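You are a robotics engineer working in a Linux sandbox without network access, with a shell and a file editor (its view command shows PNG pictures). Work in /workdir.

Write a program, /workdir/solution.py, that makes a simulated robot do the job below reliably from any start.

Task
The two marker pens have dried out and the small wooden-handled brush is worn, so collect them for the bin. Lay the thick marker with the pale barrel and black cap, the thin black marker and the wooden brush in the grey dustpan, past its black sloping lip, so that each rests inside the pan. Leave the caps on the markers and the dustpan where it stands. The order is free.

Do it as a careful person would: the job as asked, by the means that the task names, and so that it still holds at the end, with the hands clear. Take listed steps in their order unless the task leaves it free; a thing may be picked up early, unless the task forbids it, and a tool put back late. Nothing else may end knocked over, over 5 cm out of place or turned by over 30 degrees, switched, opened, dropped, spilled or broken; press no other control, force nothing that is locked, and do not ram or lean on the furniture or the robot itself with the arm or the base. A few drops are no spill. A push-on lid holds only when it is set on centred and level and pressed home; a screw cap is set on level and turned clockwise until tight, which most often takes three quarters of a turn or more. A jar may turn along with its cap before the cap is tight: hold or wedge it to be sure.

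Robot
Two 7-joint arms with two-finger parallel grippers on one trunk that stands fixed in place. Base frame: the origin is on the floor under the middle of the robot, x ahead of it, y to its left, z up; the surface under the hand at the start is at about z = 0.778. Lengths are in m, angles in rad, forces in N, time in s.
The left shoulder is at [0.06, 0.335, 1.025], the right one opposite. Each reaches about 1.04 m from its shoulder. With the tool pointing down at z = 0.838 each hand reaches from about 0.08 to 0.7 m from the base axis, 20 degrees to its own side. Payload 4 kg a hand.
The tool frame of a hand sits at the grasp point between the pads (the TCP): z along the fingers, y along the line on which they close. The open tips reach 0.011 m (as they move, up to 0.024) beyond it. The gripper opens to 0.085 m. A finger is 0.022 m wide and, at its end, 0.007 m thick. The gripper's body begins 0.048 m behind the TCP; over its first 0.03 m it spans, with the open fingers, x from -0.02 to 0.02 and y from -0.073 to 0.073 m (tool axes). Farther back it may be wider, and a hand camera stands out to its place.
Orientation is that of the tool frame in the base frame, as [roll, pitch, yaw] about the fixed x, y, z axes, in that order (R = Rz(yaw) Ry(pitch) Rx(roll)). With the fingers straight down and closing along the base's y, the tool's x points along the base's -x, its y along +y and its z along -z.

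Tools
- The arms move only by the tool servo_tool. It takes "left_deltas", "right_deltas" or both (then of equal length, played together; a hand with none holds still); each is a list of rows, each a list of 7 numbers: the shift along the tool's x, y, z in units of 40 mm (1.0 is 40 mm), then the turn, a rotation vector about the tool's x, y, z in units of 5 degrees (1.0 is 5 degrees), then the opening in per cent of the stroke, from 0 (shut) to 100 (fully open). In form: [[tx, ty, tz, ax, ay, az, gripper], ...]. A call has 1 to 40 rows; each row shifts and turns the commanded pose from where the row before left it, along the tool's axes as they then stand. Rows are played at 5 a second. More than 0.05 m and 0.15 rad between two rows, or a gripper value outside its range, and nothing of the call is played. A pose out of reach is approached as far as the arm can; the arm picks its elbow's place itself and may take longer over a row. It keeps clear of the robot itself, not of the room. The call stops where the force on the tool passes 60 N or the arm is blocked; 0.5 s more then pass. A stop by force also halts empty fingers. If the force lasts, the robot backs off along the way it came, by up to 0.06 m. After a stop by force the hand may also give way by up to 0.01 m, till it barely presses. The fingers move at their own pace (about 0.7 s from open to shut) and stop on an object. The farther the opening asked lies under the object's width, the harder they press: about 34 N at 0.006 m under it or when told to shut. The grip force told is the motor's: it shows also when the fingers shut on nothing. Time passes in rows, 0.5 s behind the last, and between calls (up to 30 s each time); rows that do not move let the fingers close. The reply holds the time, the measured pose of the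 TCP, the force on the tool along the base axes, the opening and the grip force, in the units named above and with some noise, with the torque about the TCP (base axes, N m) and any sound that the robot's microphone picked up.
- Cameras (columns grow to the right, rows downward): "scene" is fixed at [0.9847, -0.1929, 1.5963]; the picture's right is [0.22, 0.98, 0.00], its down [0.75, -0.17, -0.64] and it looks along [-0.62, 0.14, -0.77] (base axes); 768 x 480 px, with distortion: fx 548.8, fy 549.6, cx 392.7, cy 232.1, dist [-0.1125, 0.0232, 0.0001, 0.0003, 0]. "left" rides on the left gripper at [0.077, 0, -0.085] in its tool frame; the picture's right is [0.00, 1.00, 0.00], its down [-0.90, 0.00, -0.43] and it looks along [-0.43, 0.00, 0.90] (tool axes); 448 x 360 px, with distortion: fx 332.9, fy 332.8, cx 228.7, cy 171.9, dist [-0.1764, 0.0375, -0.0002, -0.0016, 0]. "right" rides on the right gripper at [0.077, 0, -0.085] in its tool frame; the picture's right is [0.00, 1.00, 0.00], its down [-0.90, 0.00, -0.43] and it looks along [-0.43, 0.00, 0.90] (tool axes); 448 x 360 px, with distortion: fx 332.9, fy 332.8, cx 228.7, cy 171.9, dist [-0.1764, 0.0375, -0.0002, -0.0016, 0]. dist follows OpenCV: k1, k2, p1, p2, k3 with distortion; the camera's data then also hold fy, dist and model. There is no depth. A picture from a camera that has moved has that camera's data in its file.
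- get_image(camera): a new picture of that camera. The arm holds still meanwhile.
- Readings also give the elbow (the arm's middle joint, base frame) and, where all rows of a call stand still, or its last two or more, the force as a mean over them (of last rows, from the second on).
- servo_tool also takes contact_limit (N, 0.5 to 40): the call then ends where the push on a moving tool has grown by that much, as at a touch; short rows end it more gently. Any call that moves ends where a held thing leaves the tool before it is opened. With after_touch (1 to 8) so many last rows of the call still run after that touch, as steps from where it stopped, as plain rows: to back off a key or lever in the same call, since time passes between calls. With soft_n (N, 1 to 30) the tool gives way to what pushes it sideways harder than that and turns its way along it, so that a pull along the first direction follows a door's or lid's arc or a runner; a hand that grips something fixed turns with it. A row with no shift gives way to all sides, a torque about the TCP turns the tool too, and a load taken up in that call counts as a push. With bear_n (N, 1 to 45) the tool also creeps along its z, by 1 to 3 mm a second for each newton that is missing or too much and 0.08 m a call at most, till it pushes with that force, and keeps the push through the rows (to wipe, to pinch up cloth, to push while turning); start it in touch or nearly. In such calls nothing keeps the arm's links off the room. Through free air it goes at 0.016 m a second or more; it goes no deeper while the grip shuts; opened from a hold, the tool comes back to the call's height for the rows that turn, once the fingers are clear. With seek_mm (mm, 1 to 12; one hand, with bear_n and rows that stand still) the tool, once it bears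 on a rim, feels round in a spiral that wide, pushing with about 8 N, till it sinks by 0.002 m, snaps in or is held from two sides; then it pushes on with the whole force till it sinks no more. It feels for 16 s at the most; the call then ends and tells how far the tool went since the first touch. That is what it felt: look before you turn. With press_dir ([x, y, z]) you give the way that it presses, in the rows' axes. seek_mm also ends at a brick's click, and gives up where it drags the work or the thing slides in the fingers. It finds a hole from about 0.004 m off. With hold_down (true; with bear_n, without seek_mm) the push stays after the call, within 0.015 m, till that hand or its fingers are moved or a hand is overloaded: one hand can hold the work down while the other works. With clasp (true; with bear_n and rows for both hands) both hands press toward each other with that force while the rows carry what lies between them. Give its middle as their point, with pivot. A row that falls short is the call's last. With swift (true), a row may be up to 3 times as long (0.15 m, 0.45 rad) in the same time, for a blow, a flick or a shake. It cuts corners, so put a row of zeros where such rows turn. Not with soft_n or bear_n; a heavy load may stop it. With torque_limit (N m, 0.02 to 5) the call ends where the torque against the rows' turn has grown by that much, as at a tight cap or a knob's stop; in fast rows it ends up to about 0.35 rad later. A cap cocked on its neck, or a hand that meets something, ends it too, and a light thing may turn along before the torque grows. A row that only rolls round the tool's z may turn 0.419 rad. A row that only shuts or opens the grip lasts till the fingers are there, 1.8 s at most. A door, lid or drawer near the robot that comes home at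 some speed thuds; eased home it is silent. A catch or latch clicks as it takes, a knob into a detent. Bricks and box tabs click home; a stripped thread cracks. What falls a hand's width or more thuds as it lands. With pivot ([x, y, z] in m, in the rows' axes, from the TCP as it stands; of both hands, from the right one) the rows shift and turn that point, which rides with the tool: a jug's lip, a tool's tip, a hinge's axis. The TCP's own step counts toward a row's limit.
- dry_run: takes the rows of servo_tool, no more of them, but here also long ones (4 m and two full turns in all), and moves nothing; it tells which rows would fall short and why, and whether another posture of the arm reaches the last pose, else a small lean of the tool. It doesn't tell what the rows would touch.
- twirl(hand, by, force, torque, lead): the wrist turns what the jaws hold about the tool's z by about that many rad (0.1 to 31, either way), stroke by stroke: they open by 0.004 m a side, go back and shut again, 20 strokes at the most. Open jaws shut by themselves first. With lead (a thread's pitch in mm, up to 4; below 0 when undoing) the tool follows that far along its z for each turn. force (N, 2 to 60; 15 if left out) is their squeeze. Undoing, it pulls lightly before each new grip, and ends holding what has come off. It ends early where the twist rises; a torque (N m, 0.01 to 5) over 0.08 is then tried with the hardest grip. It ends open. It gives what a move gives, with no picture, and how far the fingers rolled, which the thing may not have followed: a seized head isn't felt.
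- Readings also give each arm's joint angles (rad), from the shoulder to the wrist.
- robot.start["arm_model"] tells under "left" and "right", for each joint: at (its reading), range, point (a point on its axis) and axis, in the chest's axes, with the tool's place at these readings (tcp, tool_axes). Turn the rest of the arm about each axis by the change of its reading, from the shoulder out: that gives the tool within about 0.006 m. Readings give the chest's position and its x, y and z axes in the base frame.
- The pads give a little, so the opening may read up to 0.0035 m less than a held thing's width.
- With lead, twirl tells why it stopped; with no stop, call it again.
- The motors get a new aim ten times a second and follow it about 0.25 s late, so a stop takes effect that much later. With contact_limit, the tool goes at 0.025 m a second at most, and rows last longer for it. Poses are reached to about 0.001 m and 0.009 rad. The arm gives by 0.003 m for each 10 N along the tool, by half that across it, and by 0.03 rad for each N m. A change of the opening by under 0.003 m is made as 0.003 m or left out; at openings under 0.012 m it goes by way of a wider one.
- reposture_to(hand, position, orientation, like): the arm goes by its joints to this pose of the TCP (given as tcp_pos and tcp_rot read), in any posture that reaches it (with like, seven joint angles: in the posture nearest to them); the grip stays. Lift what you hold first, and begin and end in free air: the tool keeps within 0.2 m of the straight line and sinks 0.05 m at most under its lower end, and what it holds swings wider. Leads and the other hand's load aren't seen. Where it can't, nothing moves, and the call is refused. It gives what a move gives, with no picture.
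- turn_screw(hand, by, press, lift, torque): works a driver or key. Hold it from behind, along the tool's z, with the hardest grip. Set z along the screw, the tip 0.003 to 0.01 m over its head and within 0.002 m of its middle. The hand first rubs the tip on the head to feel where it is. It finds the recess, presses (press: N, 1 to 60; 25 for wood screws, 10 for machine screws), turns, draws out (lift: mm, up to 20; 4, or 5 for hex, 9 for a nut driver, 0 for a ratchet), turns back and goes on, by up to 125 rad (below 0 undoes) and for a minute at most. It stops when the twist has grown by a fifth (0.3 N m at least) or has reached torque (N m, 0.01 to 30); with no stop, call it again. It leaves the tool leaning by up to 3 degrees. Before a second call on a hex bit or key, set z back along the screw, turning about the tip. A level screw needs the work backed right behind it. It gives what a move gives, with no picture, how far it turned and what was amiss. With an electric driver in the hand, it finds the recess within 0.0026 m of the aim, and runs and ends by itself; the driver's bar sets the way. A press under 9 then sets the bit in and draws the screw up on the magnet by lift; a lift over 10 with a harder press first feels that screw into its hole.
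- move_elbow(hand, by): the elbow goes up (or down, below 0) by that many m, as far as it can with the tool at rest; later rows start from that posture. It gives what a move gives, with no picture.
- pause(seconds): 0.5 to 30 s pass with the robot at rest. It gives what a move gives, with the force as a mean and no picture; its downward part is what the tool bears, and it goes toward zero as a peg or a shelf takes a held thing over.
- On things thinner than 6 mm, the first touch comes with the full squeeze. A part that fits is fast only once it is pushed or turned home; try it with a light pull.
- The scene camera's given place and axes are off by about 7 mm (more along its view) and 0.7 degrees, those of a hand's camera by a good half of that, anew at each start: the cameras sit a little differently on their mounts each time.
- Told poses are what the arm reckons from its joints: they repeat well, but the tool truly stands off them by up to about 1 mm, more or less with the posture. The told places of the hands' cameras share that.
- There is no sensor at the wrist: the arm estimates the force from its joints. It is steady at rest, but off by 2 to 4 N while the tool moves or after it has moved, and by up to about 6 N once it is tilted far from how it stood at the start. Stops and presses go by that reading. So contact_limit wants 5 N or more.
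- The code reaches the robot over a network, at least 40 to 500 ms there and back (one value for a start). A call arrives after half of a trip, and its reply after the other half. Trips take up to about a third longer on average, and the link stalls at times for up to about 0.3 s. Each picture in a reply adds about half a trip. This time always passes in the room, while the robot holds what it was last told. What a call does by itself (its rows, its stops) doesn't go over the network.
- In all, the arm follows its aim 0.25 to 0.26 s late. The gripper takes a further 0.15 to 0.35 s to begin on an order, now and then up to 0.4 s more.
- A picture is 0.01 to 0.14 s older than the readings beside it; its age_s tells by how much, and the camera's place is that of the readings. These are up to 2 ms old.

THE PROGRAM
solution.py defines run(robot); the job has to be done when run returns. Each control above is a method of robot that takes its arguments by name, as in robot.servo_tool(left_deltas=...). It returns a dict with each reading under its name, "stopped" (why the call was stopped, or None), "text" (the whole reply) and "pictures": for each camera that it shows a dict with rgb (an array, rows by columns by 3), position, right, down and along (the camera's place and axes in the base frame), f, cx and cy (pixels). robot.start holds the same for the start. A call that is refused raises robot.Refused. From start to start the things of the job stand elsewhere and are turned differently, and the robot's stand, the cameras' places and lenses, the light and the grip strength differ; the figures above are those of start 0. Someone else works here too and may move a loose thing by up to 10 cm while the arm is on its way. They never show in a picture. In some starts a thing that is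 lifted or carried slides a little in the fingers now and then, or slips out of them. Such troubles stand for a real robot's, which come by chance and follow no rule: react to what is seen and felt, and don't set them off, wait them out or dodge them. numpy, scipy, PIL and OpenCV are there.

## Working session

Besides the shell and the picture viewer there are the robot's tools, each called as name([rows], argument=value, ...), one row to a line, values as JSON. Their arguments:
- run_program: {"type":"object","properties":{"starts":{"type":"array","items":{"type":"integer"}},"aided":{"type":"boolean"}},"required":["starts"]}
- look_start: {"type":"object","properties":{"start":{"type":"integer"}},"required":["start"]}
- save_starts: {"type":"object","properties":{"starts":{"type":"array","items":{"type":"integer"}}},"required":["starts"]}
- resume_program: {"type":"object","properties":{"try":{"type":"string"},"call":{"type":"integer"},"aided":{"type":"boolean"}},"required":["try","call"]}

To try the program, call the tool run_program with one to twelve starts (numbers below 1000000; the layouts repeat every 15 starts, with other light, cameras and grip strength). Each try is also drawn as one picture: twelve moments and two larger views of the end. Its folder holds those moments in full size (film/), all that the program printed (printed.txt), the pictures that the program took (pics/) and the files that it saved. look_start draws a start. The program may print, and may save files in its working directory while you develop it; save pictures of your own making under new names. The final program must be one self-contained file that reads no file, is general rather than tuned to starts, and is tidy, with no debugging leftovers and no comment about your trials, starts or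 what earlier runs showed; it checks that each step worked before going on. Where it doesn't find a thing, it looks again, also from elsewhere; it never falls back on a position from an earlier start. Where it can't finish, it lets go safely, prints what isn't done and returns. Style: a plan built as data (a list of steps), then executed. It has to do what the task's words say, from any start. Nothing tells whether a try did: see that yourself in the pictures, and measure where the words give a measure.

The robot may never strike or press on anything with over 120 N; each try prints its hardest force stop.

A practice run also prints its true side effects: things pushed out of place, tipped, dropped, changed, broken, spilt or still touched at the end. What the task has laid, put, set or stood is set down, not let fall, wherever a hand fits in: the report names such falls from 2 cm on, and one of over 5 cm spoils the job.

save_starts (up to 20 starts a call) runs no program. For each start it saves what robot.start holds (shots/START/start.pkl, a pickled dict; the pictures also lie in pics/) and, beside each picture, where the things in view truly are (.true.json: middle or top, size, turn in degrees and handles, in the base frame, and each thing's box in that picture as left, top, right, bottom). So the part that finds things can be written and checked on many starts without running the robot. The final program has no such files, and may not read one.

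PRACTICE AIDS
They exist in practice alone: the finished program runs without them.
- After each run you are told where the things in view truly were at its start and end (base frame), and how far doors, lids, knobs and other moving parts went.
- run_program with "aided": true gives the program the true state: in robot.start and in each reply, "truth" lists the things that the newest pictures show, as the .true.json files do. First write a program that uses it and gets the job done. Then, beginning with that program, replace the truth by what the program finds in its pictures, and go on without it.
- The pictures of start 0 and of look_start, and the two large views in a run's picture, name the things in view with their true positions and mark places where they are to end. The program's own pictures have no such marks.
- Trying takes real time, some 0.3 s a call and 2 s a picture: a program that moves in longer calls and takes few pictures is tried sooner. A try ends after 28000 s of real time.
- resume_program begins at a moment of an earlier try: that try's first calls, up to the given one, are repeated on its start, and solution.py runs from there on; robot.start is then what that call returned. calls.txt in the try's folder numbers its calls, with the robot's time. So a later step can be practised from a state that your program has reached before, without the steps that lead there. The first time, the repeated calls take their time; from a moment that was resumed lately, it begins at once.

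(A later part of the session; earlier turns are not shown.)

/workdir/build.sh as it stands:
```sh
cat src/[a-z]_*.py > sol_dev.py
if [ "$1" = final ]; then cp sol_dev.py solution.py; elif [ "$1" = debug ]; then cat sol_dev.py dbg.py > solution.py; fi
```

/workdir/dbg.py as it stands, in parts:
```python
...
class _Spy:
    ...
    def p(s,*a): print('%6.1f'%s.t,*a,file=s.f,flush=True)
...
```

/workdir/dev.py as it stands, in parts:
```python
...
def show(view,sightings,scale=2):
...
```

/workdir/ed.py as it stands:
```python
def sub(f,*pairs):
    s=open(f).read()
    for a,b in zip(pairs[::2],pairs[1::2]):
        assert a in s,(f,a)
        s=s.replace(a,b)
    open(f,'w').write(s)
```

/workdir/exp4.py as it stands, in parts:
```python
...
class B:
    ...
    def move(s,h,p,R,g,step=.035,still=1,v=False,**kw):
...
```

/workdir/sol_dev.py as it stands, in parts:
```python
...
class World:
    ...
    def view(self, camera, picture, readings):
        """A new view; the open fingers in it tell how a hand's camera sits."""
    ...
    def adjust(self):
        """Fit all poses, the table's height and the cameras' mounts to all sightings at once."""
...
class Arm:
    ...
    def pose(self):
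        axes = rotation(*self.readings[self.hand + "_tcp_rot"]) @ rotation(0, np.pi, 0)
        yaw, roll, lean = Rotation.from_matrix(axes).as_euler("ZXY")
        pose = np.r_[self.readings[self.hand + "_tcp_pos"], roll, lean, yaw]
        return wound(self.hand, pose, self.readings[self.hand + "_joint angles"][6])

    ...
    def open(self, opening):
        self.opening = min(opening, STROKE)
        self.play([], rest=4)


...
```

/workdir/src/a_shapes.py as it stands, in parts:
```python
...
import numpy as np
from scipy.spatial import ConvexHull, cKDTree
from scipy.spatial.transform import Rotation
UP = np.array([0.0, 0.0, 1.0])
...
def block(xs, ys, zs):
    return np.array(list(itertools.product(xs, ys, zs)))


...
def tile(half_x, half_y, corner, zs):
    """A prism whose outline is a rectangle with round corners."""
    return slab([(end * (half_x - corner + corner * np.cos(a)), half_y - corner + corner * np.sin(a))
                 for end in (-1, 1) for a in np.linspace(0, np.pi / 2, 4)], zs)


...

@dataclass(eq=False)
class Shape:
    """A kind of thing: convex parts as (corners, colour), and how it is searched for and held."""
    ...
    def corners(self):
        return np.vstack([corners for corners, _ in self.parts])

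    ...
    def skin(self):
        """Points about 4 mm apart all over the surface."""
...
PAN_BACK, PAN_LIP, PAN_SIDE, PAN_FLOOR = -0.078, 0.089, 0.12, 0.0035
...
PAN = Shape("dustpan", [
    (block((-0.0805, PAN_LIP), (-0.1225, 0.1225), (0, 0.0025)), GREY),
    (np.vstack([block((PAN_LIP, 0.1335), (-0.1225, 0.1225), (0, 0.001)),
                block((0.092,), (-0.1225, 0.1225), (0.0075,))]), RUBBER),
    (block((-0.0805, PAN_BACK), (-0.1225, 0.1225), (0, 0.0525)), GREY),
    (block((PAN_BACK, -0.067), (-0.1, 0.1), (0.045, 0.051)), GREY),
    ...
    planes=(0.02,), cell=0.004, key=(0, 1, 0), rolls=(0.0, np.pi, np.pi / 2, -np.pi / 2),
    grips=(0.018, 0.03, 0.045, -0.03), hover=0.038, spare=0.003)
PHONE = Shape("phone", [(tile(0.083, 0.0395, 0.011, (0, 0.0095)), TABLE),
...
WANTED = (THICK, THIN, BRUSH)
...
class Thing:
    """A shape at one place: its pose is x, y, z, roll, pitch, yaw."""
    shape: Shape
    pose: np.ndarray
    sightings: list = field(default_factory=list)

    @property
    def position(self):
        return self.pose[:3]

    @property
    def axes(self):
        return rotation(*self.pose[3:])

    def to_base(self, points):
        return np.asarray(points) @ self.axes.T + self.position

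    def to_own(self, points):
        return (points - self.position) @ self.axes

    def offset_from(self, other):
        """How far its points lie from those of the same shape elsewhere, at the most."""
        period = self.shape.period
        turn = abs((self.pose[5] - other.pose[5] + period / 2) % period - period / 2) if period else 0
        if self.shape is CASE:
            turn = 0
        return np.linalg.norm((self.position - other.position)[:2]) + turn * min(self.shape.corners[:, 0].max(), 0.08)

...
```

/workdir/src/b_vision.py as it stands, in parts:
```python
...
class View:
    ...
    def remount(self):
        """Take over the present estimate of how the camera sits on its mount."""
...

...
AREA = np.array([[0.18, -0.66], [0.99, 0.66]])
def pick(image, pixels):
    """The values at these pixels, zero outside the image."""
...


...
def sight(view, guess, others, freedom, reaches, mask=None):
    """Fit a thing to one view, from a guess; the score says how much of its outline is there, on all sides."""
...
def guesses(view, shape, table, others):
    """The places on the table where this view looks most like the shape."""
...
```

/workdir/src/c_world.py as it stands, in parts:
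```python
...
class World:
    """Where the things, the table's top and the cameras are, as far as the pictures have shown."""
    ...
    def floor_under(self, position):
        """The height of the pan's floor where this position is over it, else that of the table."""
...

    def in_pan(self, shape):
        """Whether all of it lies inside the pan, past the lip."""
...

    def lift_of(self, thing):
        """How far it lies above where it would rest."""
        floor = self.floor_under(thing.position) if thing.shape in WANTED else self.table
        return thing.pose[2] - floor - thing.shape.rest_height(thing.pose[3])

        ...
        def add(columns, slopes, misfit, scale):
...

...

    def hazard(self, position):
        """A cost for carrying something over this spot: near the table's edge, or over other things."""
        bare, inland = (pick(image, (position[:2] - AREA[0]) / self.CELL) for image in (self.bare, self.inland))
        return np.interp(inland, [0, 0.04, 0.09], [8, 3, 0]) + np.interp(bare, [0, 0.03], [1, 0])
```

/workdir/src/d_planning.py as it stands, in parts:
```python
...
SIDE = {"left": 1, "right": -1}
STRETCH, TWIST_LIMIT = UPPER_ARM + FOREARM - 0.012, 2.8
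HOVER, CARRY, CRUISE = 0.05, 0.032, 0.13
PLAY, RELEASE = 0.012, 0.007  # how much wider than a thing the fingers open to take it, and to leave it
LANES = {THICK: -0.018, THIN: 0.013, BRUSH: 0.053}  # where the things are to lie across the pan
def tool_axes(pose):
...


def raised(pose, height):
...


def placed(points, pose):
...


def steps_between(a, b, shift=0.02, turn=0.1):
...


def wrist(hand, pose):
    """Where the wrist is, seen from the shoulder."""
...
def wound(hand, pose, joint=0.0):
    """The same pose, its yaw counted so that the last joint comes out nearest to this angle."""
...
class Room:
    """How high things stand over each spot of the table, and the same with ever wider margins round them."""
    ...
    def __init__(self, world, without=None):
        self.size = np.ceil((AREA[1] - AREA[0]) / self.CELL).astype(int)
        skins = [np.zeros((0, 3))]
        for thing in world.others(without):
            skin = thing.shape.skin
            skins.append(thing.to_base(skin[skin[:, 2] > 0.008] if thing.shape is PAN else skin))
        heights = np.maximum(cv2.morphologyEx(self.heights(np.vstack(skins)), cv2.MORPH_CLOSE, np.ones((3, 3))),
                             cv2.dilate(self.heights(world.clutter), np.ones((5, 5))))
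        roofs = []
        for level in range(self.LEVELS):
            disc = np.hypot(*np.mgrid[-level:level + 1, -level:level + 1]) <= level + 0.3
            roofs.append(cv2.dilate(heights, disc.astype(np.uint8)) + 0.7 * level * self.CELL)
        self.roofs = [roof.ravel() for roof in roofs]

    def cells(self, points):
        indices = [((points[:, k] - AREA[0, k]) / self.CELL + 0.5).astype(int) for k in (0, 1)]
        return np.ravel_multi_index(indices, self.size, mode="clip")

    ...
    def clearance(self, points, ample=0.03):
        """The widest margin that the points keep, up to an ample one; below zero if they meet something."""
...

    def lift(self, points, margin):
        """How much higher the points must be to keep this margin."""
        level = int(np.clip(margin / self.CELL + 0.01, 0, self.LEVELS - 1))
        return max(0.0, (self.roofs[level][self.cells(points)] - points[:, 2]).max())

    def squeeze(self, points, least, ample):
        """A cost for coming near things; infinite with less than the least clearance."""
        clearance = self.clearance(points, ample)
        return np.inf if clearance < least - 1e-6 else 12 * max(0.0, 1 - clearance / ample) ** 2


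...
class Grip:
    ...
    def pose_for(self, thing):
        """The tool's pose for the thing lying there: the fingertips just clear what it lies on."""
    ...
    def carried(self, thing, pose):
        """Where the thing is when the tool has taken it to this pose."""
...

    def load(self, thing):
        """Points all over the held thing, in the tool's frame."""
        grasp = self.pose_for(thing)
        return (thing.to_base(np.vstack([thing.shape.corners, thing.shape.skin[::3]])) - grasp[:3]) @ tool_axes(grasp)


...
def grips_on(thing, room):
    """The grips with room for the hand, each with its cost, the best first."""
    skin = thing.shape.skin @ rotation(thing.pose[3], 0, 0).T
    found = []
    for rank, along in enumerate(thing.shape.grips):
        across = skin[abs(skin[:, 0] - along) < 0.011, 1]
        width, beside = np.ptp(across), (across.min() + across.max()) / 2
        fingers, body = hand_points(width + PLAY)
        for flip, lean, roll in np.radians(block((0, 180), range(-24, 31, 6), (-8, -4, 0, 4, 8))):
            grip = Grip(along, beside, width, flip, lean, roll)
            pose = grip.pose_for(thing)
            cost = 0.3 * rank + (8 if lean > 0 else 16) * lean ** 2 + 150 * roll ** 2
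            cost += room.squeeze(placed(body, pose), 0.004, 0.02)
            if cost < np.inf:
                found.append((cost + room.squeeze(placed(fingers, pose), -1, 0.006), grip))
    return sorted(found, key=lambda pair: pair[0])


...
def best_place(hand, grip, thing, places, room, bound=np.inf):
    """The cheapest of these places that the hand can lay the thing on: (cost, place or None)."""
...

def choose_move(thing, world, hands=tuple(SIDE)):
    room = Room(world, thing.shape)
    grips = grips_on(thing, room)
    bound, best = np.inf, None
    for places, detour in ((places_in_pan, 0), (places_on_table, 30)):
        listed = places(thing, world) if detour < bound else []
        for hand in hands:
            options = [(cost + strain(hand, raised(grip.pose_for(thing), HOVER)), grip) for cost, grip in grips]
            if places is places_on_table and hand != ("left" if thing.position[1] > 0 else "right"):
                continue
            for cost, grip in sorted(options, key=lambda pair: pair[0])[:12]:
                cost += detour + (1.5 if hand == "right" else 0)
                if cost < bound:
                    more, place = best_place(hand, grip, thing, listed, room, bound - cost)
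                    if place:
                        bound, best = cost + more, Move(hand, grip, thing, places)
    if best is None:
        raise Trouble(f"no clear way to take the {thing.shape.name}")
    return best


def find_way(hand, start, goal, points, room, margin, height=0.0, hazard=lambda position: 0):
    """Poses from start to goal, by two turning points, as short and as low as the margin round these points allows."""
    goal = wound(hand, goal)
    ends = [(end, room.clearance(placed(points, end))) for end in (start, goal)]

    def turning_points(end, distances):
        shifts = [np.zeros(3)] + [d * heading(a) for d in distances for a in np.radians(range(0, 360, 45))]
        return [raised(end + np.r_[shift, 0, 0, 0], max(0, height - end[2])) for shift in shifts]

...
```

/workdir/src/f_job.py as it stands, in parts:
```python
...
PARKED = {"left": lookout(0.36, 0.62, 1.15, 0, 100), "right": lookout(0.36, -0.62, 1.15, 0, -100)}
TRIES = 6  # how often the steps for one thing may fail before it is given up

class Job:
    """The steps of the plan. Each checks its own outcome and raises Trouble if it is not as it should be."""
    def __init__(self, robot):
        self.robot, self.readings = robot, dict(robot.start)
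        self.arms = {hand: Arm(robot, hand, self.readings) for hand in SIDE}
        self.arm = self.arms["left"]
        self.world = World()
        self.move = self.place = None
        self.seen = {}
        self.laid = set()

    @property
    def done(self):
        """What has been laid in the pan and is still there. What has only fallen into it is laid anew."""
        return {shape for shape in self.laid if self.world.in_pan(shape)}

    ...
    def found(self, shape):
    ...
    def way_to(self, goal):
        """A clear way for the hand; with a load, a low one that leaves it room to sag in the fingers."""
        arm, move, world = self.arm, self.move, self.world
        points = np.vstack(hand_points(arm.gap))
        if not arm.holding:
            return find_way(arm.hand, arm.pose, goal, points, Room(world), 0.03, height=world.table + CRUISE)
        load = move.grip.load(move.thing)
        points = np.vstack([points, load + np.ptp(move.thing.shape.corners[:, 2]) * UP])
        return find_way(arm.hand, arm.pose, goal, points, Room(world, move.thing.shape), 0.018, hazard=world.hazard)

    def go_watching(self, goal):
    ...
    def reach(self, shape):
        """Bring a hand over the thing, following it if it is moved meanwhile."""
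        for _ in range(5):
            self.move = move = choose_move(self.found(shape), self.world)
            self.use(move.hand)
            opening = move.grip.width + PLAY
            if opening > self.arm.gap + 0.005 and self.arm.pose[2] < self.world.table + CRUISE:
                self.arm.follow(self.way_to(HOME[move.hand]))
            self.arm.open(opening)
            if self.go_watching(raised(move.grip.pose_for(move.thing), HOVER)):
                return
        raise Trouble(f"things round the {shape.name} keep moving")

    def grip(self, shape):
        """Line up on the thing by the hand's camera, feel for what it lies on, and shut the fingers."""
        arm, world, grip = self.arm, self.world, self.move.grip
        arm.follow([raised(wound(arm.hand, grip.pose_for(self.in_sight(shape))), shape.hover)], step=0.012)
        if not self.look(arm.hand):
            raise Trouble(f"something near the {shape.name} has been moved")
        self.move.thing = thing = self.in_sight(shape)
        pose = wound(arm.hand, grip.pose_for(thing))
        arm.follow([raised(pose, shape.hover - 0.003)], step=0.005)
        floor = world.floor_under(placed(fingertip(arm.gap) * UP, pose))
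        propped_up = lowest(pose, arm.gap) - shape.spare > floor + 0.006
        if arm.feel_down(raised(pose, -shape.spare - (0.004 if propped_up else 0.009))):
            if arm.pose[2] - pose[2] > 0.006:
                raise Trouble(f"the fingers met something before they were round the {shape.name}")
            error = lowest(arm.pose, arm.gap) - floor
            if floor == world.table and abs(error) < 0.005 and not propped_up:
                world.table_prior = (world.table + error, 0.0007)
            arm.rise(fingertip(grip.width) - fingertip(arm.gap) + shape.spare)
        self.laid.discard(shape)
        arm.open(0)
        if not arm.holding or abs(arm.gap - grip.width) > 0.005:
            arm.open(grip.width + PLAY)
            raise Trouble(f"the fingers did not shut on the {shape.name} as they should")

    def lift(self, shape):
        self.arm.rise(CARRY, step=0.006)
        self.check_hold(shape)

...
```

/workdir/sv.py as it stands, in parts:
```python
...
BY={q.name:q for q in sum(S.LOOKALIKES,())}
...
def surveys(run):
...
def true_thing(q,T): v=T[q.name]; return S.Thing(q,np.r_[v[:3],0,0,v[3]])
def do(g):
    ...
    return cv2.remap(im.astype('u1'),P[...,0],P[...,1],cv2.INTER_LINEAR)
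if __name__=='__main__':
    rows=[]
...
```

View /workdir/v/a.png

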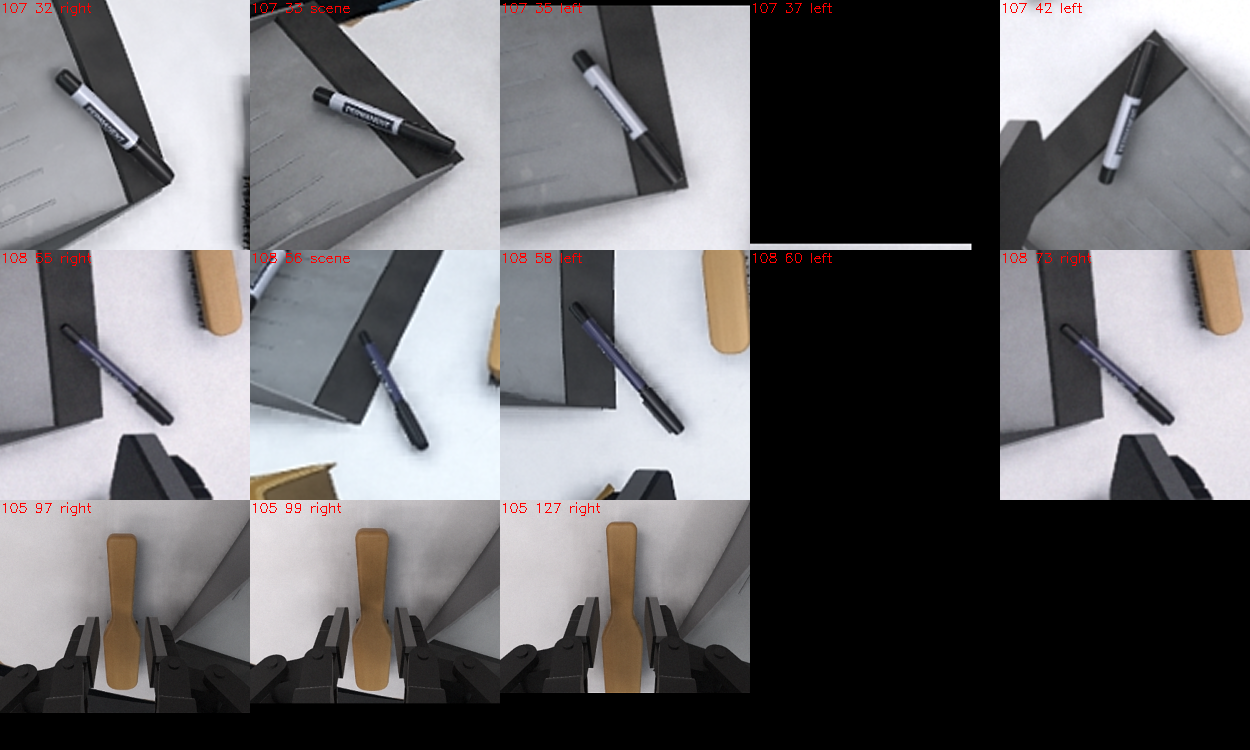

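```bash
cd /workdir && python3 - <<'E'
from ed import sub
s=open('src/d_planning.py').read()
s=s[:s.index('def find_way(')]+'''def ticks(a, b, low, high):
    """Evenly spread values that include a and b, and go on beyond them within these bounds."""
    beyond = np.arange(STRIDE, 0.3, STRIDE)
    outer = np.r_[min(a, b) - beyond, max(a, b) + beyond]
    return np.unique(np.r_[np.linspace(a, b, int(abs(b - a) / STRIDE) + 2), outer[(low < outer) & (outer < high)]])


def cheapest_chain(costs, first, last):
    """The indices of neighbouring cells that lead from the first to the last at the least cost and length."""
    lengths = np.linalg.norm(np.mgrid[-1:2, -1:2, -1:2], axis=0)
    costs = np.pad(costs, 1, constant_values=np.inf)
    to_go, before = np.full(costs.shape, 1e9), None
    to_go[tuple(last + 1)] = 0
    while not np.array_equal(to_go, before):
        to_go, before = np.minimum(to_go, costs + grey_erosion(to_go, structure=-lengths)), to_go
    lengths[1, 1, 1] = np.inf
    chain = [first]
    while (chain[-1] != last).any():
        around = to_go[tuple(slice(k, k + 3) for k in chain[-1])] + lengths
        chain.append(chain[-1] + np.unravel_index(np.argmin(around), around.shape) - 1)
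    return tuple(np.transpose(chain))


def find_way(hand, start, goal, points, room, margin, height=0.0, toll=None):
    """Poses from start to goal, as short and as low as the margin round these points allows.

    The way is sought among the spots of the table and the stages of the tool's turn. Near its ends
    the margin shrinks to what they leave; between them the tool keeps at least this height.
    """
    goal = wound(hand, goal)
    xs, ys = (ticks(start[k], goal[k], *AREA[:, k] + [0.06, -0.06]) for k in (0, 1))
    stages = np.linspace(start, goal, steps_between(start, np.r_[start[:2], goal[2:]]) + 1)
    poses = np.tile(stages[:, None, None], (1, len(xs), len(ys), 1))
    poses[..., 0], poses[..., 1] = np.meshgrid(xs, ys, indexing="ij")
    for end in (start, goal):
        apart = np.linalg.norm((poses - end) * [1, 1, 0, 0.1, 0.1, 0.1], axis=-1)
        margin = np.minimum(margin, room.clearance(placed(points, end)) - room.CELL + 0.25 * apart)
        height = np.minimum(height, end[2] + 1.5 * apart)
    poses[..., 2] = np.maximum(poses[..., 2], height)
    costs = np.zeros(margin.shape)
    for stage, layer, margins, cost in zip(stages, poses, margin, costs):
        lifts = room.lifts(layer[..., :3], points @ tool_axes(stage).T, margins)
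        layer[..., 2] += lifts
        stretch = np.linalg.norm(wrist(hand, stage) + (layer - stage)[..., :3], axis=-1)
        cost += np.interp(stretch, [0, 0.27, STRETCH, STRETCH + 1], [1000, 0, 0, 5000])
        cost += np.interp(lifts, [0, 0.01, 0.02, 0.3], [0, 0.3, 2, 25])
        if toll:
            cost += toll(layer[..., :3], tool_axes(stage))
    first, last = (np.array([k, np.searchsorted(xs, end[0]), np.searchsorted(ys, end[1])])
                   for k, end in ((0, start), (len(stages) - 1, goal)))
    way = poses[cheapest_chain(costs, first, last)]
    apart = abs(np.subtract.outer(*[np.arange(len(way))] * 2))
    way[:, 2] = (way[:, 2] - 0.025 * np.maximum(apart - 1, 0)).max(axis=1)
    return [*way, goal]
'''
a=s.index('    def lift(self, points'); b=s.index('    def squeeze(')
s=s[:a]+'''    def lifts(self, positions, offsets, margins):
        """How much higher each position must be for the points at these offsets from it to keep its margin."""
        offsets = offsets[offsets[:, 2] <= max(self.roofs.max() - positions[..., 2].min(), offsets[:, 2].min())]
        levels = np.clip(margins / self.CELL + 0.01, 0, self.LEVELS - 1).astype(int)
        shifts = np.round(offsets[:, :2] / self.CELL).astype(int) @ [self.size[1], 1]
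        roofs = self.roofs.take((levels * self.size.prod() + self.cells(positions))[..., None] + shifts, mode="clip")
        return np.maximum((roofs - offsets[:, 2].astype(np.float32)).max(axis=-1) - positions[..., 2], 0) * (margins >= 0)

'''+s[b:]
open('src/d_planning.py','w').write(s)
sub('src/d_planning.py','self.roofs = [roof.ravel() for roof in roofs]','self.roofs = np.reshape(roofs, (self.LEVELS, -1))',
'((points[:, k] - AREA[0, k])','((points[..., k] - AREA[0, k])',
'HOVER, CARRY, CRUISE = 0.05, 0.032, 0.13\n','''HOVER, CARRY, CRUISE = 0.05, 0.032, 0.13  # heights: before a grip, with a load, and with an empty hand
STRIDE, SAG = 0.018, 0.015  # the step of a way, and the room left under a load that may slide in the fingers
''',
'range(-24, 31, 6), (-8, -4, 0, 4, 8))','range(-24, 31, 6), range(-16, 17, 4))',
'150 * roll ** 2','150 * roll ** 2 + 3000 * roll ** 4',
'''def choose_move(thing, world, hands=tuple(SIDE)):
    room = Room(world, thing.shape)
    grips = grips_on(thing, room)
''','''def choose_move(thing, world, missed):
    """The best way to take a thing and lay it down; grips like those that have missed it come last."""
    room = Room(world, thing.shape)
    grips = [(cost + 6 * sum(abs(grip.along - other.along) < 0.02 for other in missed), grip)
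             for cost, grip in grips_on(thing, room)]
''','for hand in hands:','for hand in SIDE:',
'''each with its cost, the best first."""''','''each with its cost."""''',
'''0.006), grip))
    return sorted(found, key=lambda pair: pair[0])''','''0.006), grip))
    return found''')
sub('src/a_shapes.py','from scipy.spatial import ConvexHull, cKDTree','from scipy.ndimage import grey_erosion\nfrom scipy.spatial import ConvexHull',
'grips=(0.018, 0.03, 0.045, -0.03)','grips=(0.018, 0.03, 0.005, 0.045, 0.06)')
s=open('src/c_world.py').read()
s=s[:s.index('    def hazard(')]+'''    def hazard(self, points):
        """A cost for carrying something at these points: near the table's edge or other things, or high over the pan."""
        bare, inland = (pick(image, (points[..., :2] - AREA[0]) / self.CELL) for image in (self.bare, self.inland))
        x, y, z = np.moveaxis(self.things[PAN].to_own(points), -1, 0)
        over_pan = (PAN_BACK - 0.03 < x) & (x < PAN_LIP + 0.03) & (abs(y) < PAN_SIDE + 0.03)
        return (np.interp(inland, [0, 0.04, 0.1], [25, 4, 0]) + np.interp(bare, [0, 0.05], [1.5, 0])
                + over_pan * np.interp(z, [0.043, 0.055, 0.1], [0, 5, 20]))
'''
open('src/c_world.py','w').write(s)
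sub('src/f_job.py',
'''        points = np.vstack([points, load + np.ptp(move.thing.shape.corners[:, 2]) * UP])
        return find_way(arm.hand, arm.pose, goal, points, Room(world, move.thing.shape), 0.018, hazard=world.hazard)
''','''        keel = move.grip.in_hand(move.thing, move.thing.to_base(block((-0.05, 0, 0.05), [0], [0])) - move.thing.rest_height * UP)
        return find_way(arm.hand, arm.pose, goal, np.vstack([points, load + SAG * UP]), Room(world, move.thing.shape),
                        0.018, toll=lambda at, axes: world.hazard(at[..., None, :] + keel @ axes.T).mean(axis=-1))
''',
'''            self.move = move = choose_move(self.found(shape), self.world)
''','''            thing = self.found(shape)
            try:
                self.move = move = choose_move(thing, self.world, self.missed[shape])
            except Trouble:
                self.out_of_reach.add(shape)
                raise
''',
'''        self.laid = set()
''','''        self.laid, self.out_of_reach = set(), set()
        self.missed = {shape: [] for shape in WANTED}
''',
'''        """What has been laid in the pan and is still there. What has only fallen into it is laid anew."""
        return {shape for shape in self.laid if self.world.in_pan(shape)}''','''        """What has been laid in the pan and is still there. What has fallen into it is laid anew if it can be."""
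        return {shape for shape in self.laid | self.out_of_reach if self.world.in_pan(shape)}''',
'''        arm, world, grip = self.arm, self.world, self.move.grip
''','''        arm, world, grip = self.arm, self.world, self.move.grip
        self.missed[shape].append(grip)
''',
'''        self.laid.discard(shape)
        arm.open(0)''','''        arm.open(0)''',
'''as they should")
''','''as they should")
        self.missed[shape].clear()
        self.laid.discard(shape)
        self.out_of_reach.discard(shape)
''','TRIES = 6','TRIES = 9')
sub('src/d_planning.py','''    def load(self, thing):
        """Points all over the held thing, in the tool's frame."""
        grasp = self.pose_for(thing)
        return (thing.to_base(np.vstack([thing.shape.corners, thing.shape.skin[::3]])) - grasp[:3]) @ tool_axes(grasp)
''','''    def in_hand(self, thing, points):
        """These points of the base frame in that of the tool that has just taken the thing."""
        grasp = self.pose_for(thing)
        return (points - grasp[:3]) @ tool_axes(grasp)

    def load(self, thing):
        """Points all over the held thing, in the tool's frame."""
        return self.in_hand(thing, thing.to_base(np.vstack([thing.shape.corners, thing.shape.skin[::3]])))
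''','thing.shape.rest_height(thing.pose[3])','thing.rest_height')
sub('src/c_world.py','thing.shape.rest_height(thing.pose[3])','thing.rest_height')
sub('src/a_shapes.py','''    def to_base(self''','''    @property
    def rest_height(self):
        return self.shape.rest_height(self.pose[3])

    def to_base(self''')
E
cat > t6.py <<'E'
from sv import *
from multiprocessing import Pool
import os
def world(run):
    f=f'v/w_{run}.pkl'
    if not os.path.exists(f):
        W,V,T=do(next(surveys(run))); pickle.dump((W.table,{q.name:t.pose for q,t in W.things.items()},W.clutter,W.bare,W.inland),open(f,'wb'))
    W=S.World(); W.table,P,W.clutter,W.bare,W.inland=pickle.load(open(f,'rb')); W.things={BY[n]:S.Thing(BY[n],p) for n,p in P.items()}; return W
def one(run):
    cv2.setNumThreads(1); W=world(run); R=S.Room(W); H=R.roofs[0].reshape(R.size)
    inl=cv2.resize(W.inland.T,H.shape[::-1]); im=np.where(H>0,200-np.clip((H-W.table)*2000,0,200),np.where(inl>0,255,120)).astype('u1'); im=cv2.cvtColor(im,cv2.COLOR_GRAY2BGR); o=run
    px=lambda p:tuple(int(v) for v in ((p[:2]-S.AREA[0])/.002)[::-1])
    for q,col in zip(S.WANTED,((0,0,255),(255,0,0),(0,160,0))):
        t0=time.process_time(); m=S.choose_move(W.things[q],W,[]); _,pl=S.best_place(m.hand,m.grip,m.thing,m.places(m.thing,W),S.Room(W,q)); t1=time.process_time()
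        class A: hand=m.hand; gap=m.grip.width; holding=True; pose=S.wound(m.hand,S.raised(m.grip.pose_for(m.thing),S.CARRY))
        class J: arm=A; move=m; world=W
        way=S.Job.way_to(J,S.raised(m.grip.pose_for(pl),S.CARRY)); C=[m.grip.carried(m.thing,p) for p in way]; z=np.array([c.pose[2]-c.rest_height-W.table for c in C]); ov=[W.floor_under(c.position)>W.table for c in C]
        o+=' | %s %s n%d h%.0f/%.0f t%.1f+%.1f'%(m.hand[0],m.places.__name__[-3:],len(way),1000*z.max(),1000*z[ov].max(),t1-t0,time.process_time()-t1)
        for a,b in zip(C,C[1:]): cv2.line(im,px(a.position),px(b.position),col,2)
        for c in C[::3]: cv2.line(im,*[px(p) for p in c.to_base([[-.07,0,0],[.07,0,0]])],col,1)
        W.things[q]=pl
    im=im[10:330,60:530].copy(); cv2.putText(im,run,(0,15),0,.5,(0,0,0)); return o,cv2.resize(im,None,fx=.8,fy=.8,interpolation=cv2.INTER_AREA)
if __name__=='__main__':
    R=Pool(2).map(one,'011_start105 011_start106 011_start107 011_start108 011_start109 009_start110 009_start111 011_start112 011_start113 011_start102 009_start103 009_start104'.split(),1)
    for r in R: print(r[0])
    cv2.imwrite('v/a.png',np.vstack([np.hstack([r[1] for r in R[i:i+4]]) for i in range(0,12,4)]))
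E
sh build.sh; time python3 t6.py
```

```text
multiprocessing.pool.RemoteTraceback: 
"""
Traceback (most recent call last):
  File "/workdir/t6.py", line 14, in one
    t0=time.process_time(); m=S.choose_move(W.things[q],W,[]); _,pl=S.best_place(m.hand,m.grip,m.thing,m.places(m.thing,W),S.Room(W,q)); t1=time.process_time()
                              ~~~~~~~~~~~~~^^^^^^^^^^^^^^^^^^
  File "/workdir/sol_dev.py", line 1002, in choose_move
    listed = places(thing, world) if detour < bound else []
             ~~~~~~^^^^^^^^^^^^^^
  File "/workdir/sol_dev.py", line 940, in places_in_pan
    pan, shape, roll = world.things[PAN], thing.shape, thing.pose[3]
                       ~~~~~~~~~~~~^^^^^
KeyError: Shape(name='dustpan', parts=[(array([[-0.0805, -0.1225,  0.    ],
       [-0.0805, -0.1225,  0.0025],
       [-0.0805,  0.1225,  0.    ],
       [-0.0805,  0.1225,  0.0025],
       [ 0.089 , -0.1225,  0.    ],
       [ 0.089 , -0.1225,  0.0025],
       [ 0.089 ,  0.1225,  0.    ],
       [ 0.089 ,  0.1225,  0.0025]]), array([0.45, 0.  , 0.  ])), (array([[ 0.089 , -0.1225,  0.    ],
       [ 0.089 , -0.1225,  0.001 ],
       [ 0.089 ,  0.1225,  0.    ],
       [ 0.089 ,  0.1225,  0.001 ],
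       [ 0.1335, -0.1225,  0.    ],
       [ 0.1335, -0.1225,  0.001 ],
       [ 0.1335,  0.1225,  0.    ],
       [ 0.1335,  0.1225,  0.001 ],
       [ 0.092 , -0.1225,  0.0075],
       [ 0.092 ,  0.1225,  0.0075]]), array([0.22, 0.  , 0.  ])), (array([[-0.0805, -0.1225,  0.    ],
       [-0.0805, -0.1225,  0.0525],
       [-0.0805,  0.1225,  0.    ],
       [-0.0805,  0.1225,  0.0525],
       [-0.078 , -0.1225,  0.    ],
       [-0.078 , -0.1225,  0.0525],
       [-0.078 ,  0.1225,  0.    ],
       [-0.078 ,  0.1225,  0.0525]]), array([0.45, 0.  , 0.  ])), (array([[-0.078, -0.1  ,  0.045],
       [-0.078, -0.1  ,  0.051],
       [-0.078,  0.1  ,  0.045],
       [-0.078,  0.1  ,  0.051],
       [-0.067, -0.1  ,  0.045],
       [-0.067, -0.1  ,  0.051],
       [-0.067,  0.1  ,  0.045],
       [-0.067,  0.1  ,  0.051]]), array([0.45, 0.  , 0.  ])), (array([[-0.0805, -0.12  ,  0.    ],
       [-0.0805, -0.1225,  0.    ],
       [-0.0805, -0.12  ,  0.0525],
       [-0.0805, -0.1225,  0.0525],
       [-0.028 , -0.12  ,  0.0525],
       [-0.028 , -0.1225,  0.0525],
       [ 0.126 , -0.12  ,  0.006 ],
       [ 0.126 , -0.1225,  0.006 ],
       [ 0.126 , -0.12  ,  0.    ],
       [ 0.126 , -0.1225,  0.    ]]), array([0.45, 0.  , 0.  ])), (array([[-0.0805,  0.12  ,  0.    ],
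       [-0.0805,  0.1225,  0.    ],
       [-0.0805,  0.12  ,  0.0525],
       [-0.0805,  0.1225,  0.0525],
       [-0.028 ,  0.12  ,  0.0525],
       [-0.028 ,  0.1225,  0.0525],
       [ 0.126 ,  0.12  ,  0.006 ],
       [ 0.126 ,  0.1225,  0.006 ],
       [ 0.126 ,  0.12  ,  0.    ],
       [ 0.126 ,  0.1225,  0.    ]]), array([0.45, 0.  , 0.  ])), (array([[-2.08602944e-01,  4.00000000e-03,  5.51866994e-02],
       [-2.08422736e-01,  3.69551813e-03,  5.67067885e-02],
       [-2.08269963e-01,  2.82842712e-03,  5.79954579e-02],
       [-2.08167884e-01,  1.53073373e-03,  5.88565192e-02],
       [-2.08132038e-01,  2.44929360e-19,  5.91588837e-02],
       [-2.08167884e-01, -1.53073373e-03,  5.88565192e-02],
       [-2.08269963e-01, -2.82842712e-03,  5.79954579e-02],
       [-2.08422736e-01, -3.69551813e-03,  5.67067885e-02],
       [-2.08602944e-01, -4.00000000e-03,  5.51866994e-02],
       [-2.08783151e-01, -3.69551813e-03,  5.36666103e-02],
       [-2.08935924e-01, -2.82842712e-03,  5.23779409e-02],
       [-2.09038003e-01, -1.53073373e-03,  5.15168796e-02],
       [-2.09073849e-01, -7.34788079e-19,  5.12145151e-02],
       [-2.09038003e-01,  1.53073373e-03,  5.15168796e-02],
       [-2.08935924e-01,  2.82842712e-03,  5.23779409e-02],
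       [-2.08783151e-01,  3.69551813e-03,  5.36666103e-02],
       [-1.99665529e-01,  1.05000000e-02,  5.41271622e-02],
       [-1.99192484e-01,  9.70073509e-03,  5.81173962e-02],
       [-1.98791455e-01,  7.42462120e-03,  6.15001532e-02],
       [-1.98523497e-01,  4.01817604e-03,  6.37604391e-02],
       [-1.98429402e-01,  6.42939570e-19,  6.45541460e-02],
       [-1.98523497e-01, -4.01817604e-03,  6.37604391e-02],
       [-1.98791455e-01, -7.42462120e-03,  6.15001532e-02],
       [-1.99192484e-01, -9.70073509e-03,  5.81173962e-02],
       [-1.99665529e-01, -1.05000000e-02,  5.41271622e-02],
       [-2.00138574e-01, -9.70073509e-03,  5.01369283e-02],
       [-2.00539603e-01, -7.42462120e-03,  4.67541713e-02],
       [-2.00807561e-01, -4.01817604e-03,  4.44938853e-02],
       [-2.00901656e-01, -1.92881871e-18,  4.37001784e-02],
       [-2.00807561e-01,  4.01817604e-03,  4.44938853e-02],
       [-2.00539603e-01,  7.42462120e-03,  4.67541713e-02],
       [-2.00138574e-01,  9.70073509e-03,  5.01369283e-02],
       [-1.30152304e-01,  1.25000000e-02,  4.58863176e-02],
       [-1.29589155e-01,  1.15484942e-02,  5.06365961e-02],
       [-1.29111740e-01,  8.83883476e-03,  5.46636878e-02],
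       [-1.28792742e-01,  4.78354290e-03,  5.73545044e-02],
       [-1.28680724e-01,  7.65404249e-19,  5.82993935e-02],
       [-1.28792742e-01, -4.78354290e-03,  5.73545044e-02],
       [-1.29111740e-01, -8.83883476e-03,  5.46636878e-02],
       [-1.29589155e-01, -1.15484942e-02,  5.06365961e-02],
       [-1.30152304e-01, -1.25000000e-02,  4.58863176e-02],
       [-1.30715453e-01, -1.15484942e-02,  4.11360391e-02],
       [-1.31192867e-01, -8.83883476e-03,  3.71089474e-02],
       [-1.31511866e-01, -4.78354290e-03,  3.44181308e-02],
       [-1.31623883e-01, -2.29621275e-18,  3.34732417e-02],
       [-1.31511866e-01,  4.78354290e-03,  3.44181308e-02],
       [-1.31192867e-01,  8.83883476e-03,  3.71089474e-02],
       [-1.30715453e-01,  1.15484942e-02,  4.11360391e-02],
       [-8.05000000e-02,  1.15000000e-02,  4.00000000e-02],
       [-7.99819029e-02,  1.06246146e-02,  4.43702562e-02],
       [-7.95426813e-02,  8.13172798e-03,  4.80751806e-02],
       [-7.92492029e-02,  4.40085947e-03,  5.05507318e-02],
       [-7.91461470e-02,  7.04171910e-19,  5.14200299e-02],
       [-7.92492029e-02, -4.40085947e-03,  5.05507318e-02],
       [-7.95426813e-02, -8.13172798e-03,  4.80751806e-02],
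       [-7.99819029e-02, -1.06246146e-02,  4.43702562e-02],
       [-8.05000000e-02, -1.15000000e-02,  4.00000000e-02],
       [-8.10180971e-02, -1.06246146e-02,  3.56297438e-02],
       [-8.14573187e-02, -8.13172798e-03,  3.19248194e-02],
       [-8.17507971e-02, -4.40085947e-03,  2.94492682e-02],
       [-8.18538530e-02, -2.11251573e-18,  2.85799701e-02],
       [-8.17507971e-02,  4.40085947e-03,  2.94492682e-02],
       [-8.14573187e-02,  8.13172798e-03,  3.19248194e-02],
       [-8.10180971e-02,  1.06246146e-02,  3.56297438e-02]]), array([0.45, 0.  , 0.  ]))], planes=(0.004,), cell=0.006, period=6.283185307179586, key=(1, 0, 0), proof=0.1, rolls=(0.0,), zones=(), grips=(), hover=0.025, spare=0.0006)
"""

The above exception was the direct cause of the following exception:

Traceback (most recent call last):
  File "/workdir/t6.py", line 24, in <module>
    R=Pool(2).map(one,'011_start105 011_start106 011_start107 011_start108 011_start109 009_start110 009_start111 011_start112 011_start113 011_start102 009_start103 009_start104'.split(),1)
KeyError: Shape(name='dustpan', parts=[(array([[-0.0805, -0.1225,  0.    ],
       [-0.0805, -0.1225,  0.0025],
       [-0.0805,  0.1225,  0.    ],
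       [-0.0805,  0.1225,  0.0025],
       [ 0.089 , -0.1225,  0.    ],
       [ 0.089 , -0.1225,  0.0025],
       [ 0.089 ,  0.1225,  0.    ],
       [ 0.089 ,  0.1225,  0.0025]]), array([0.45, 0.  , 0.  ])), (array([[ 0.089 , -0.1225,  0.    ],
       [ 0.089 , -0.1225,  0.001 ],
       [ 0.089 ,  0.1225,  0.    ],
       [ 0.089 ,  0.1225,  0.001 ],
       [ 0.1335, -0.1225,  0.    ],
       [ 0.1335, -0.1225,  0.001 ],
       [ 0.1335,  0.1225,  0.    ],
       [ 0.1335,  0.1225,  0.001 ],
       [ 0.092 , -0.1225,  0.0075],
       [ 0.092 ,  0.1225,  0.0075]]), array([0.22, 0.  , 0.  ])), (array([[-0.0805, -0.1225,  0.    ],
       [-0.0805, -0.1225,  0.0525],
       [-0.0805,  0.1225,  0.    ],
       [-0.0805,  0.1225,  0.0525],
       [-0.078 , -0.1225,  0.    ],
       [-0.078 , -0.1225,  0.0525],
       [-0.078 ,  0.1225,  0.    ],
       [-0.078 ,  0.1225,  0.0525]]), array([0.45, 0.  , 0.  ])), (array([[-0.078, -0.1  ,  0.045],
       [-0.078, -0.1  ,  0.051],
       [-0.078,  0.1  ,  0.045],
       [-0.078,  0.1  ,  0.051],
       [-0.067, -0.1  ,  0.045],
       [-0.067, -0.1  ,  0.051],
       [-0.067,  0.1  ,  0.045],
       [-0.067,  0.1  ,  0.051]]), array([0.45, 0.  , 0.  ])), (array([[-0.0805, -0.12  ,  0.    ],
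       [-0.0805, -0.1225,  0.    ],
       [-0.0805, -0.12  ,  0.0525],
       [-0.0805, -0.1225,  0.0525],
       [-0.028 , -0.12  ,  0.0525],
       [-0.028 , -0.1225,  0.0525],
       [ 0.126 , -0.12  ,  0.006 ],
       [ 0.126 , -0.1225,  0.006 ],
       [ 0.126 , -0.12  ,  0.    ],
       [ 0.126 , -0.1225,  0.    ]]), array([0.45, 0.  , 0.  ])), (array([[-0.0805,  0.12  ,  0.    ],
       [-0.0805,  0.1225,  0.    ],
       [-0.0805,  0.12  ,  0.0525],
       [-0.0805,  0.1225,  0.0525],
       [-0.028 ,  0.12  ,  0.0525],
       [-0.028 ,  0.1225,  0.0525],
       [ 0.126 ,  0.12  ,  0.006 ],
       [ 0.126 ,  0.1225,  0.006 ],
       [ 0.126 ,  0.12  ,  0.    ],
       [ 0.126 ,  0.1225,  0.    ]]), array([0.45, 0.  , 0.  ])), (array([[-2.08602944e-01,  4.00000000e-03,  5.51866994e-02],
       [-2.08422736e-01,  3.69551813e-03,  5.67067885e-02],
       [-2.08269963e-01,  2.82842712e-03,  5.79954579e-02],
       [-2.08167884e-01,  1.53073373e-03,  5.88565192e-02],
       [-2.08132038e-01,  2.44929360e-19,  5.91588837e-02],
       [-2.08167884e-01, -1.53073373e-03,  5.88565192e-02],
       [-2.08269963e-01, -2.82842712e-03,  5.79954579e-02],
       [-2.08422736e-01, -3.69551813e-03,  5.67067885e-02],
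       [-2.08602944e-01, -4.00000000e-03,  5.51866994e-02],
       [-2.08783151e-01, -3.69551813e-03,  5.36666103e-02],
       [-2.08935924e-01, -2.82842712e-03,  5.23779409e-02],
       [-2.09038003e-01, -1.53073373e-03,  5.15168796e-02],
       [-2.09073849e-01, -7.34788079e-19,  5.12145151e-02],
       [-2.09038003e-01,  1.53073373e-03,  5.15168796e-02],
       [-2.08935924e-01,  2.82842712e-03,  5.23779409e-02],
       [-2.08783151e-01,  3.69551813e-03,  5.36666103e-02],
       [-1.99665529e-01,  1.05000000e-02,  5.41271622e-02],
       [-1.99192484e-01,  9.70073509e-03,  5.81173962e-02],
       [-1.98791455e-01,  7.42462120e-03,  6.15001532e-02],
       [-1.98523497e-01,  4.01817604e-03,  6.37604391e-02],
       [-1.98429402e-01,  6.42939570e-19,  6.45541460e-02],
       [-1.98523497e-01, -4.01817604e-03,  6.37604391e-02],
       [-1.98791455e-01, -7.42462120e-03,  6.15001532e-02],
       [-1.99192484e-01, -9.70073509e-03,  5.81173962e-02],
       [-1.99665529e-01, -1.05000000e-02,  5.41271622e-02],
       [-2.00138574e-01, -9.70073509e-03,  5.01369283e-02],
       [-2.00539603e-01, -7.42462120e-03,  4.67541713e-02],
       [-2.00807561e-01, -4.01817604e-03,  4.44938853e-02],
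       [-2.00901656e-01, -1.92881871e-18,  4.37001784e-02],
       [-2.00807561e-01,  4.01817604e-03,  4.44938853e-02],
       [-2.00539603e-01,  7.42462120e-03,  4.67541713e-02],
       [-2.00138574e-01,  9.70073509e-03,  5.01369283e-02],
       [-1.30152304e-01,  1.25000000e-02,  4.58863176e-02],
       [-1.29589155e-01,  1.15484942e-02,  5.06365961e-02],
       [-1.29111740e-01,  8.83883476e-03,  5.46636878e-02],
       [-1.28792742e-01,  4.78354290e-03,  5.73545044e-02],
       [-1.28680724e-01,  7.65404249e-19,  5.82993935e-02],
       [-1.28792742e-01, -4.78354290e-03,  5.73545044e-02],
       [-1.29111740e-01, -8.83883476e-03,  5.46636878e-02],
       [-1.29589155e-01, -1.15484942e-02,  5.06365961e-02],
       [-1.30152304e-01, -1.25000000e-02,  4.58863176e-02],
       [-1.30715453e-01, -1.15484942e-02,  4.11360391e-02],
       [-1.31192867e-01, -8.83883476e-03,  3.71089474e-02],
       [-1.31511866e-01, -4.78354290e-03,  3.44181308e-02],
       [-1.31623883e-01, -2.29621275e-18,  3.34732417e-02],
       [-1.31511866e-01,  4.78354290e-03,  3.44181308e-02],
       [-1.31192867e-01,  8.83883476e-03,  3.71089474e-02],
       [-1.30715453e-01,  1.15484942e-02,  4.11360391e-02],
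       [-8.05000000e-02,  1.15000000e-02,  4.00000000e-02],
       [-7.99819029e-02,  1.06246146e-02,  4.43702562e-02],
       [-7.95426813e-02,  8.13172798e-03,  4.80751806e-02],
       [-7.92492029e-02,  4.40085947e-03,  5.05507318e-02],
       [-7.91461470e-02,  7.04171910e-19,  5.14200299e-02],
       [-7.92492029e-02, -4.40085947e-03,  5.05507318e-02],
       [-7.95426813e-02, -8.13172798e-03,  4.80751806e-02],
       [-7.99819029e-02, -1.06246146e-02,  4.43702562e-02],
       [-8.05000000e-02, -1.15000000e-02,  4.00000000e-02],
       [-8.10180971e-02, -1.06246146e-02,  3.56297438e-02],
       [-8.14573187e-02, -8.13172798e-03,  3.19248194e-02],
       [-8.17507971e-02, -4.40085947e-03,  2.94492682e-02],
       [-8.18538530e-02, -2.11251573e-18,  2.85799701e-02],
       [-8.17507971e-02,  4.40085947e-03,  2.94492682e-02],
       [-8.14573187e-02,  8.13172798e-03,  3.19248194e-02],
       [-8.10180971e-02,  1.06246146e-02,  3.56297438e-02]]), array([0.45, 0.  , 0.  ]))], planes=(0.004,), cell=0.006, period=6.283185307179586, key=(1, 0, 0), proof=0.1, rolls=(0.0,), zones=(), grips=(), hover=0.025, spare=0.0006)

real	1m17.823s
user	2m23.483s
sys	0m1.107s
```

View /workdir/v/a.png

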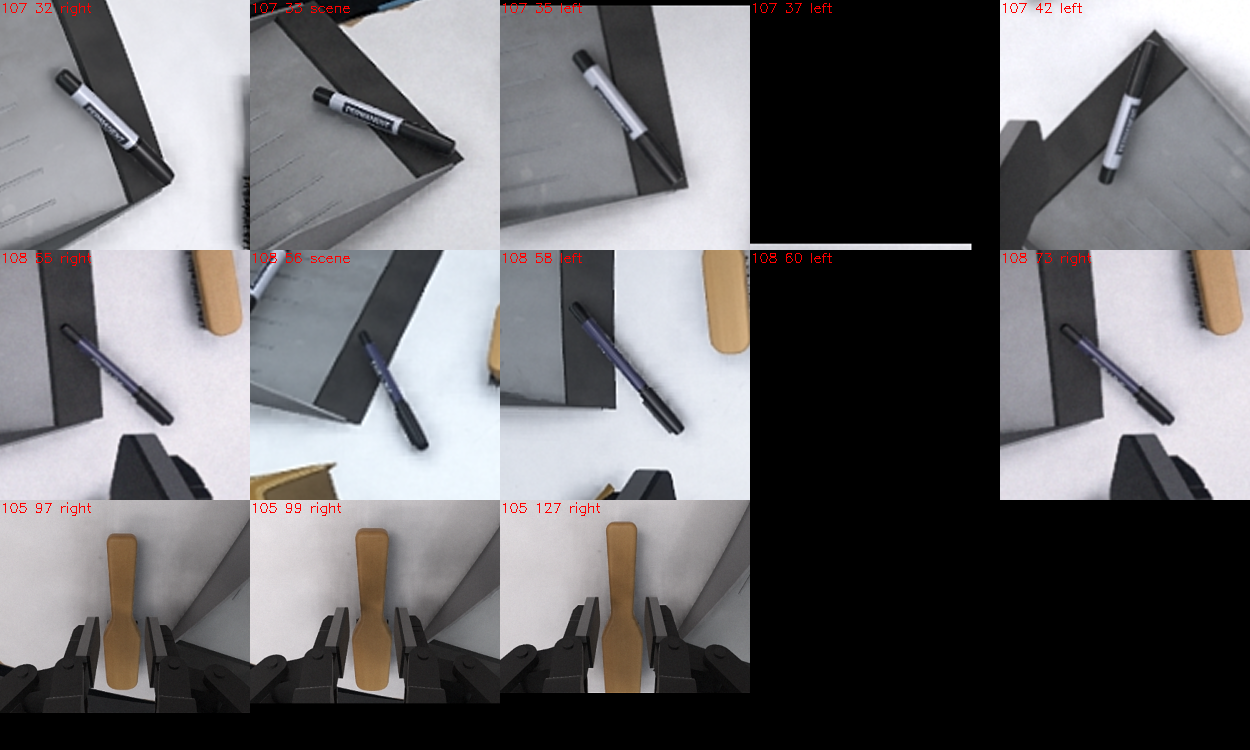

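```bash
cd /workdir && python3 - <<'E' 2>&1 | tail -20 | cut -c1-200
from ed import sub
sub('src/a_shapes.py','@dataclass(eq=False)\nclass Shape','@dataclass(eq=False, repr=False)\nclass Shape')
import glob,pickle
for f in sorted(glob.glob('v/w_*')):
    P=pickle.load(open(f,'rb'))[1]
    if len(P)<8:
        print(f,list(P)); run=f[4:-4]
from sv import *
g=next(surveys(run)); W=S.World(); V=[W.view(*p[1:4]) for p in g]; W.adjust(); T=g[-1][4]; ims=[]
tt=true_thing(S.PAN,T); print(tt.pose)
for v in V:
    v.remount(); s=S.sight(v,tt,[],S.UNSURE,S.WIDE); print(v.camera,s.score,s.edges.visible,s.evidence,[(round(1000*float(q.offset_from(tt))),round(float(S.sight(v,q,[],S.UNSURE,S.WIDE).evidence),2)) for q in S.guesses(v,S.PAN,W.table,[])]); ims.append(cv2.resize(show(v,[s],1),(480,380)))
cv2.imwrite('v/a.png',np.hstack(ims[1:4]))
E
```

```text
v/w_011_start113.pkl ['bottle', 'flask', 'phone', 'earbud case', 'brush', 'thick marker', 'thin marker']
[ 0.479      -0.154       0.789       0.          0.         -3.05432619]
left 0.0 0.0 -0.0 [(818, -0.48), (462, -0.28), (676, -0.31), (590, -0.39)]
right 0.8095121083946006 0.8944223107569721 0.24760698466873496 [(134, -0.41), (620, -0.04), (279, -0.23), (585, -0.06)]
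scene 0.8446487238580698 1.0 0.2412541067006488 [(564, -0.06), (616, -0.14), (579, -0.13), (430, -0.15)]
left 0.8624225869897413 0.5873642645607108 0.12503462525085357 [(382, -0.4), (140, -0.01), (277, -0.0), (454, -0.26)]
left 0.0 0.0 -0.0 [(457, -0.44), (467, -0.48), (630, -0.48), (595, -0.47)]
```

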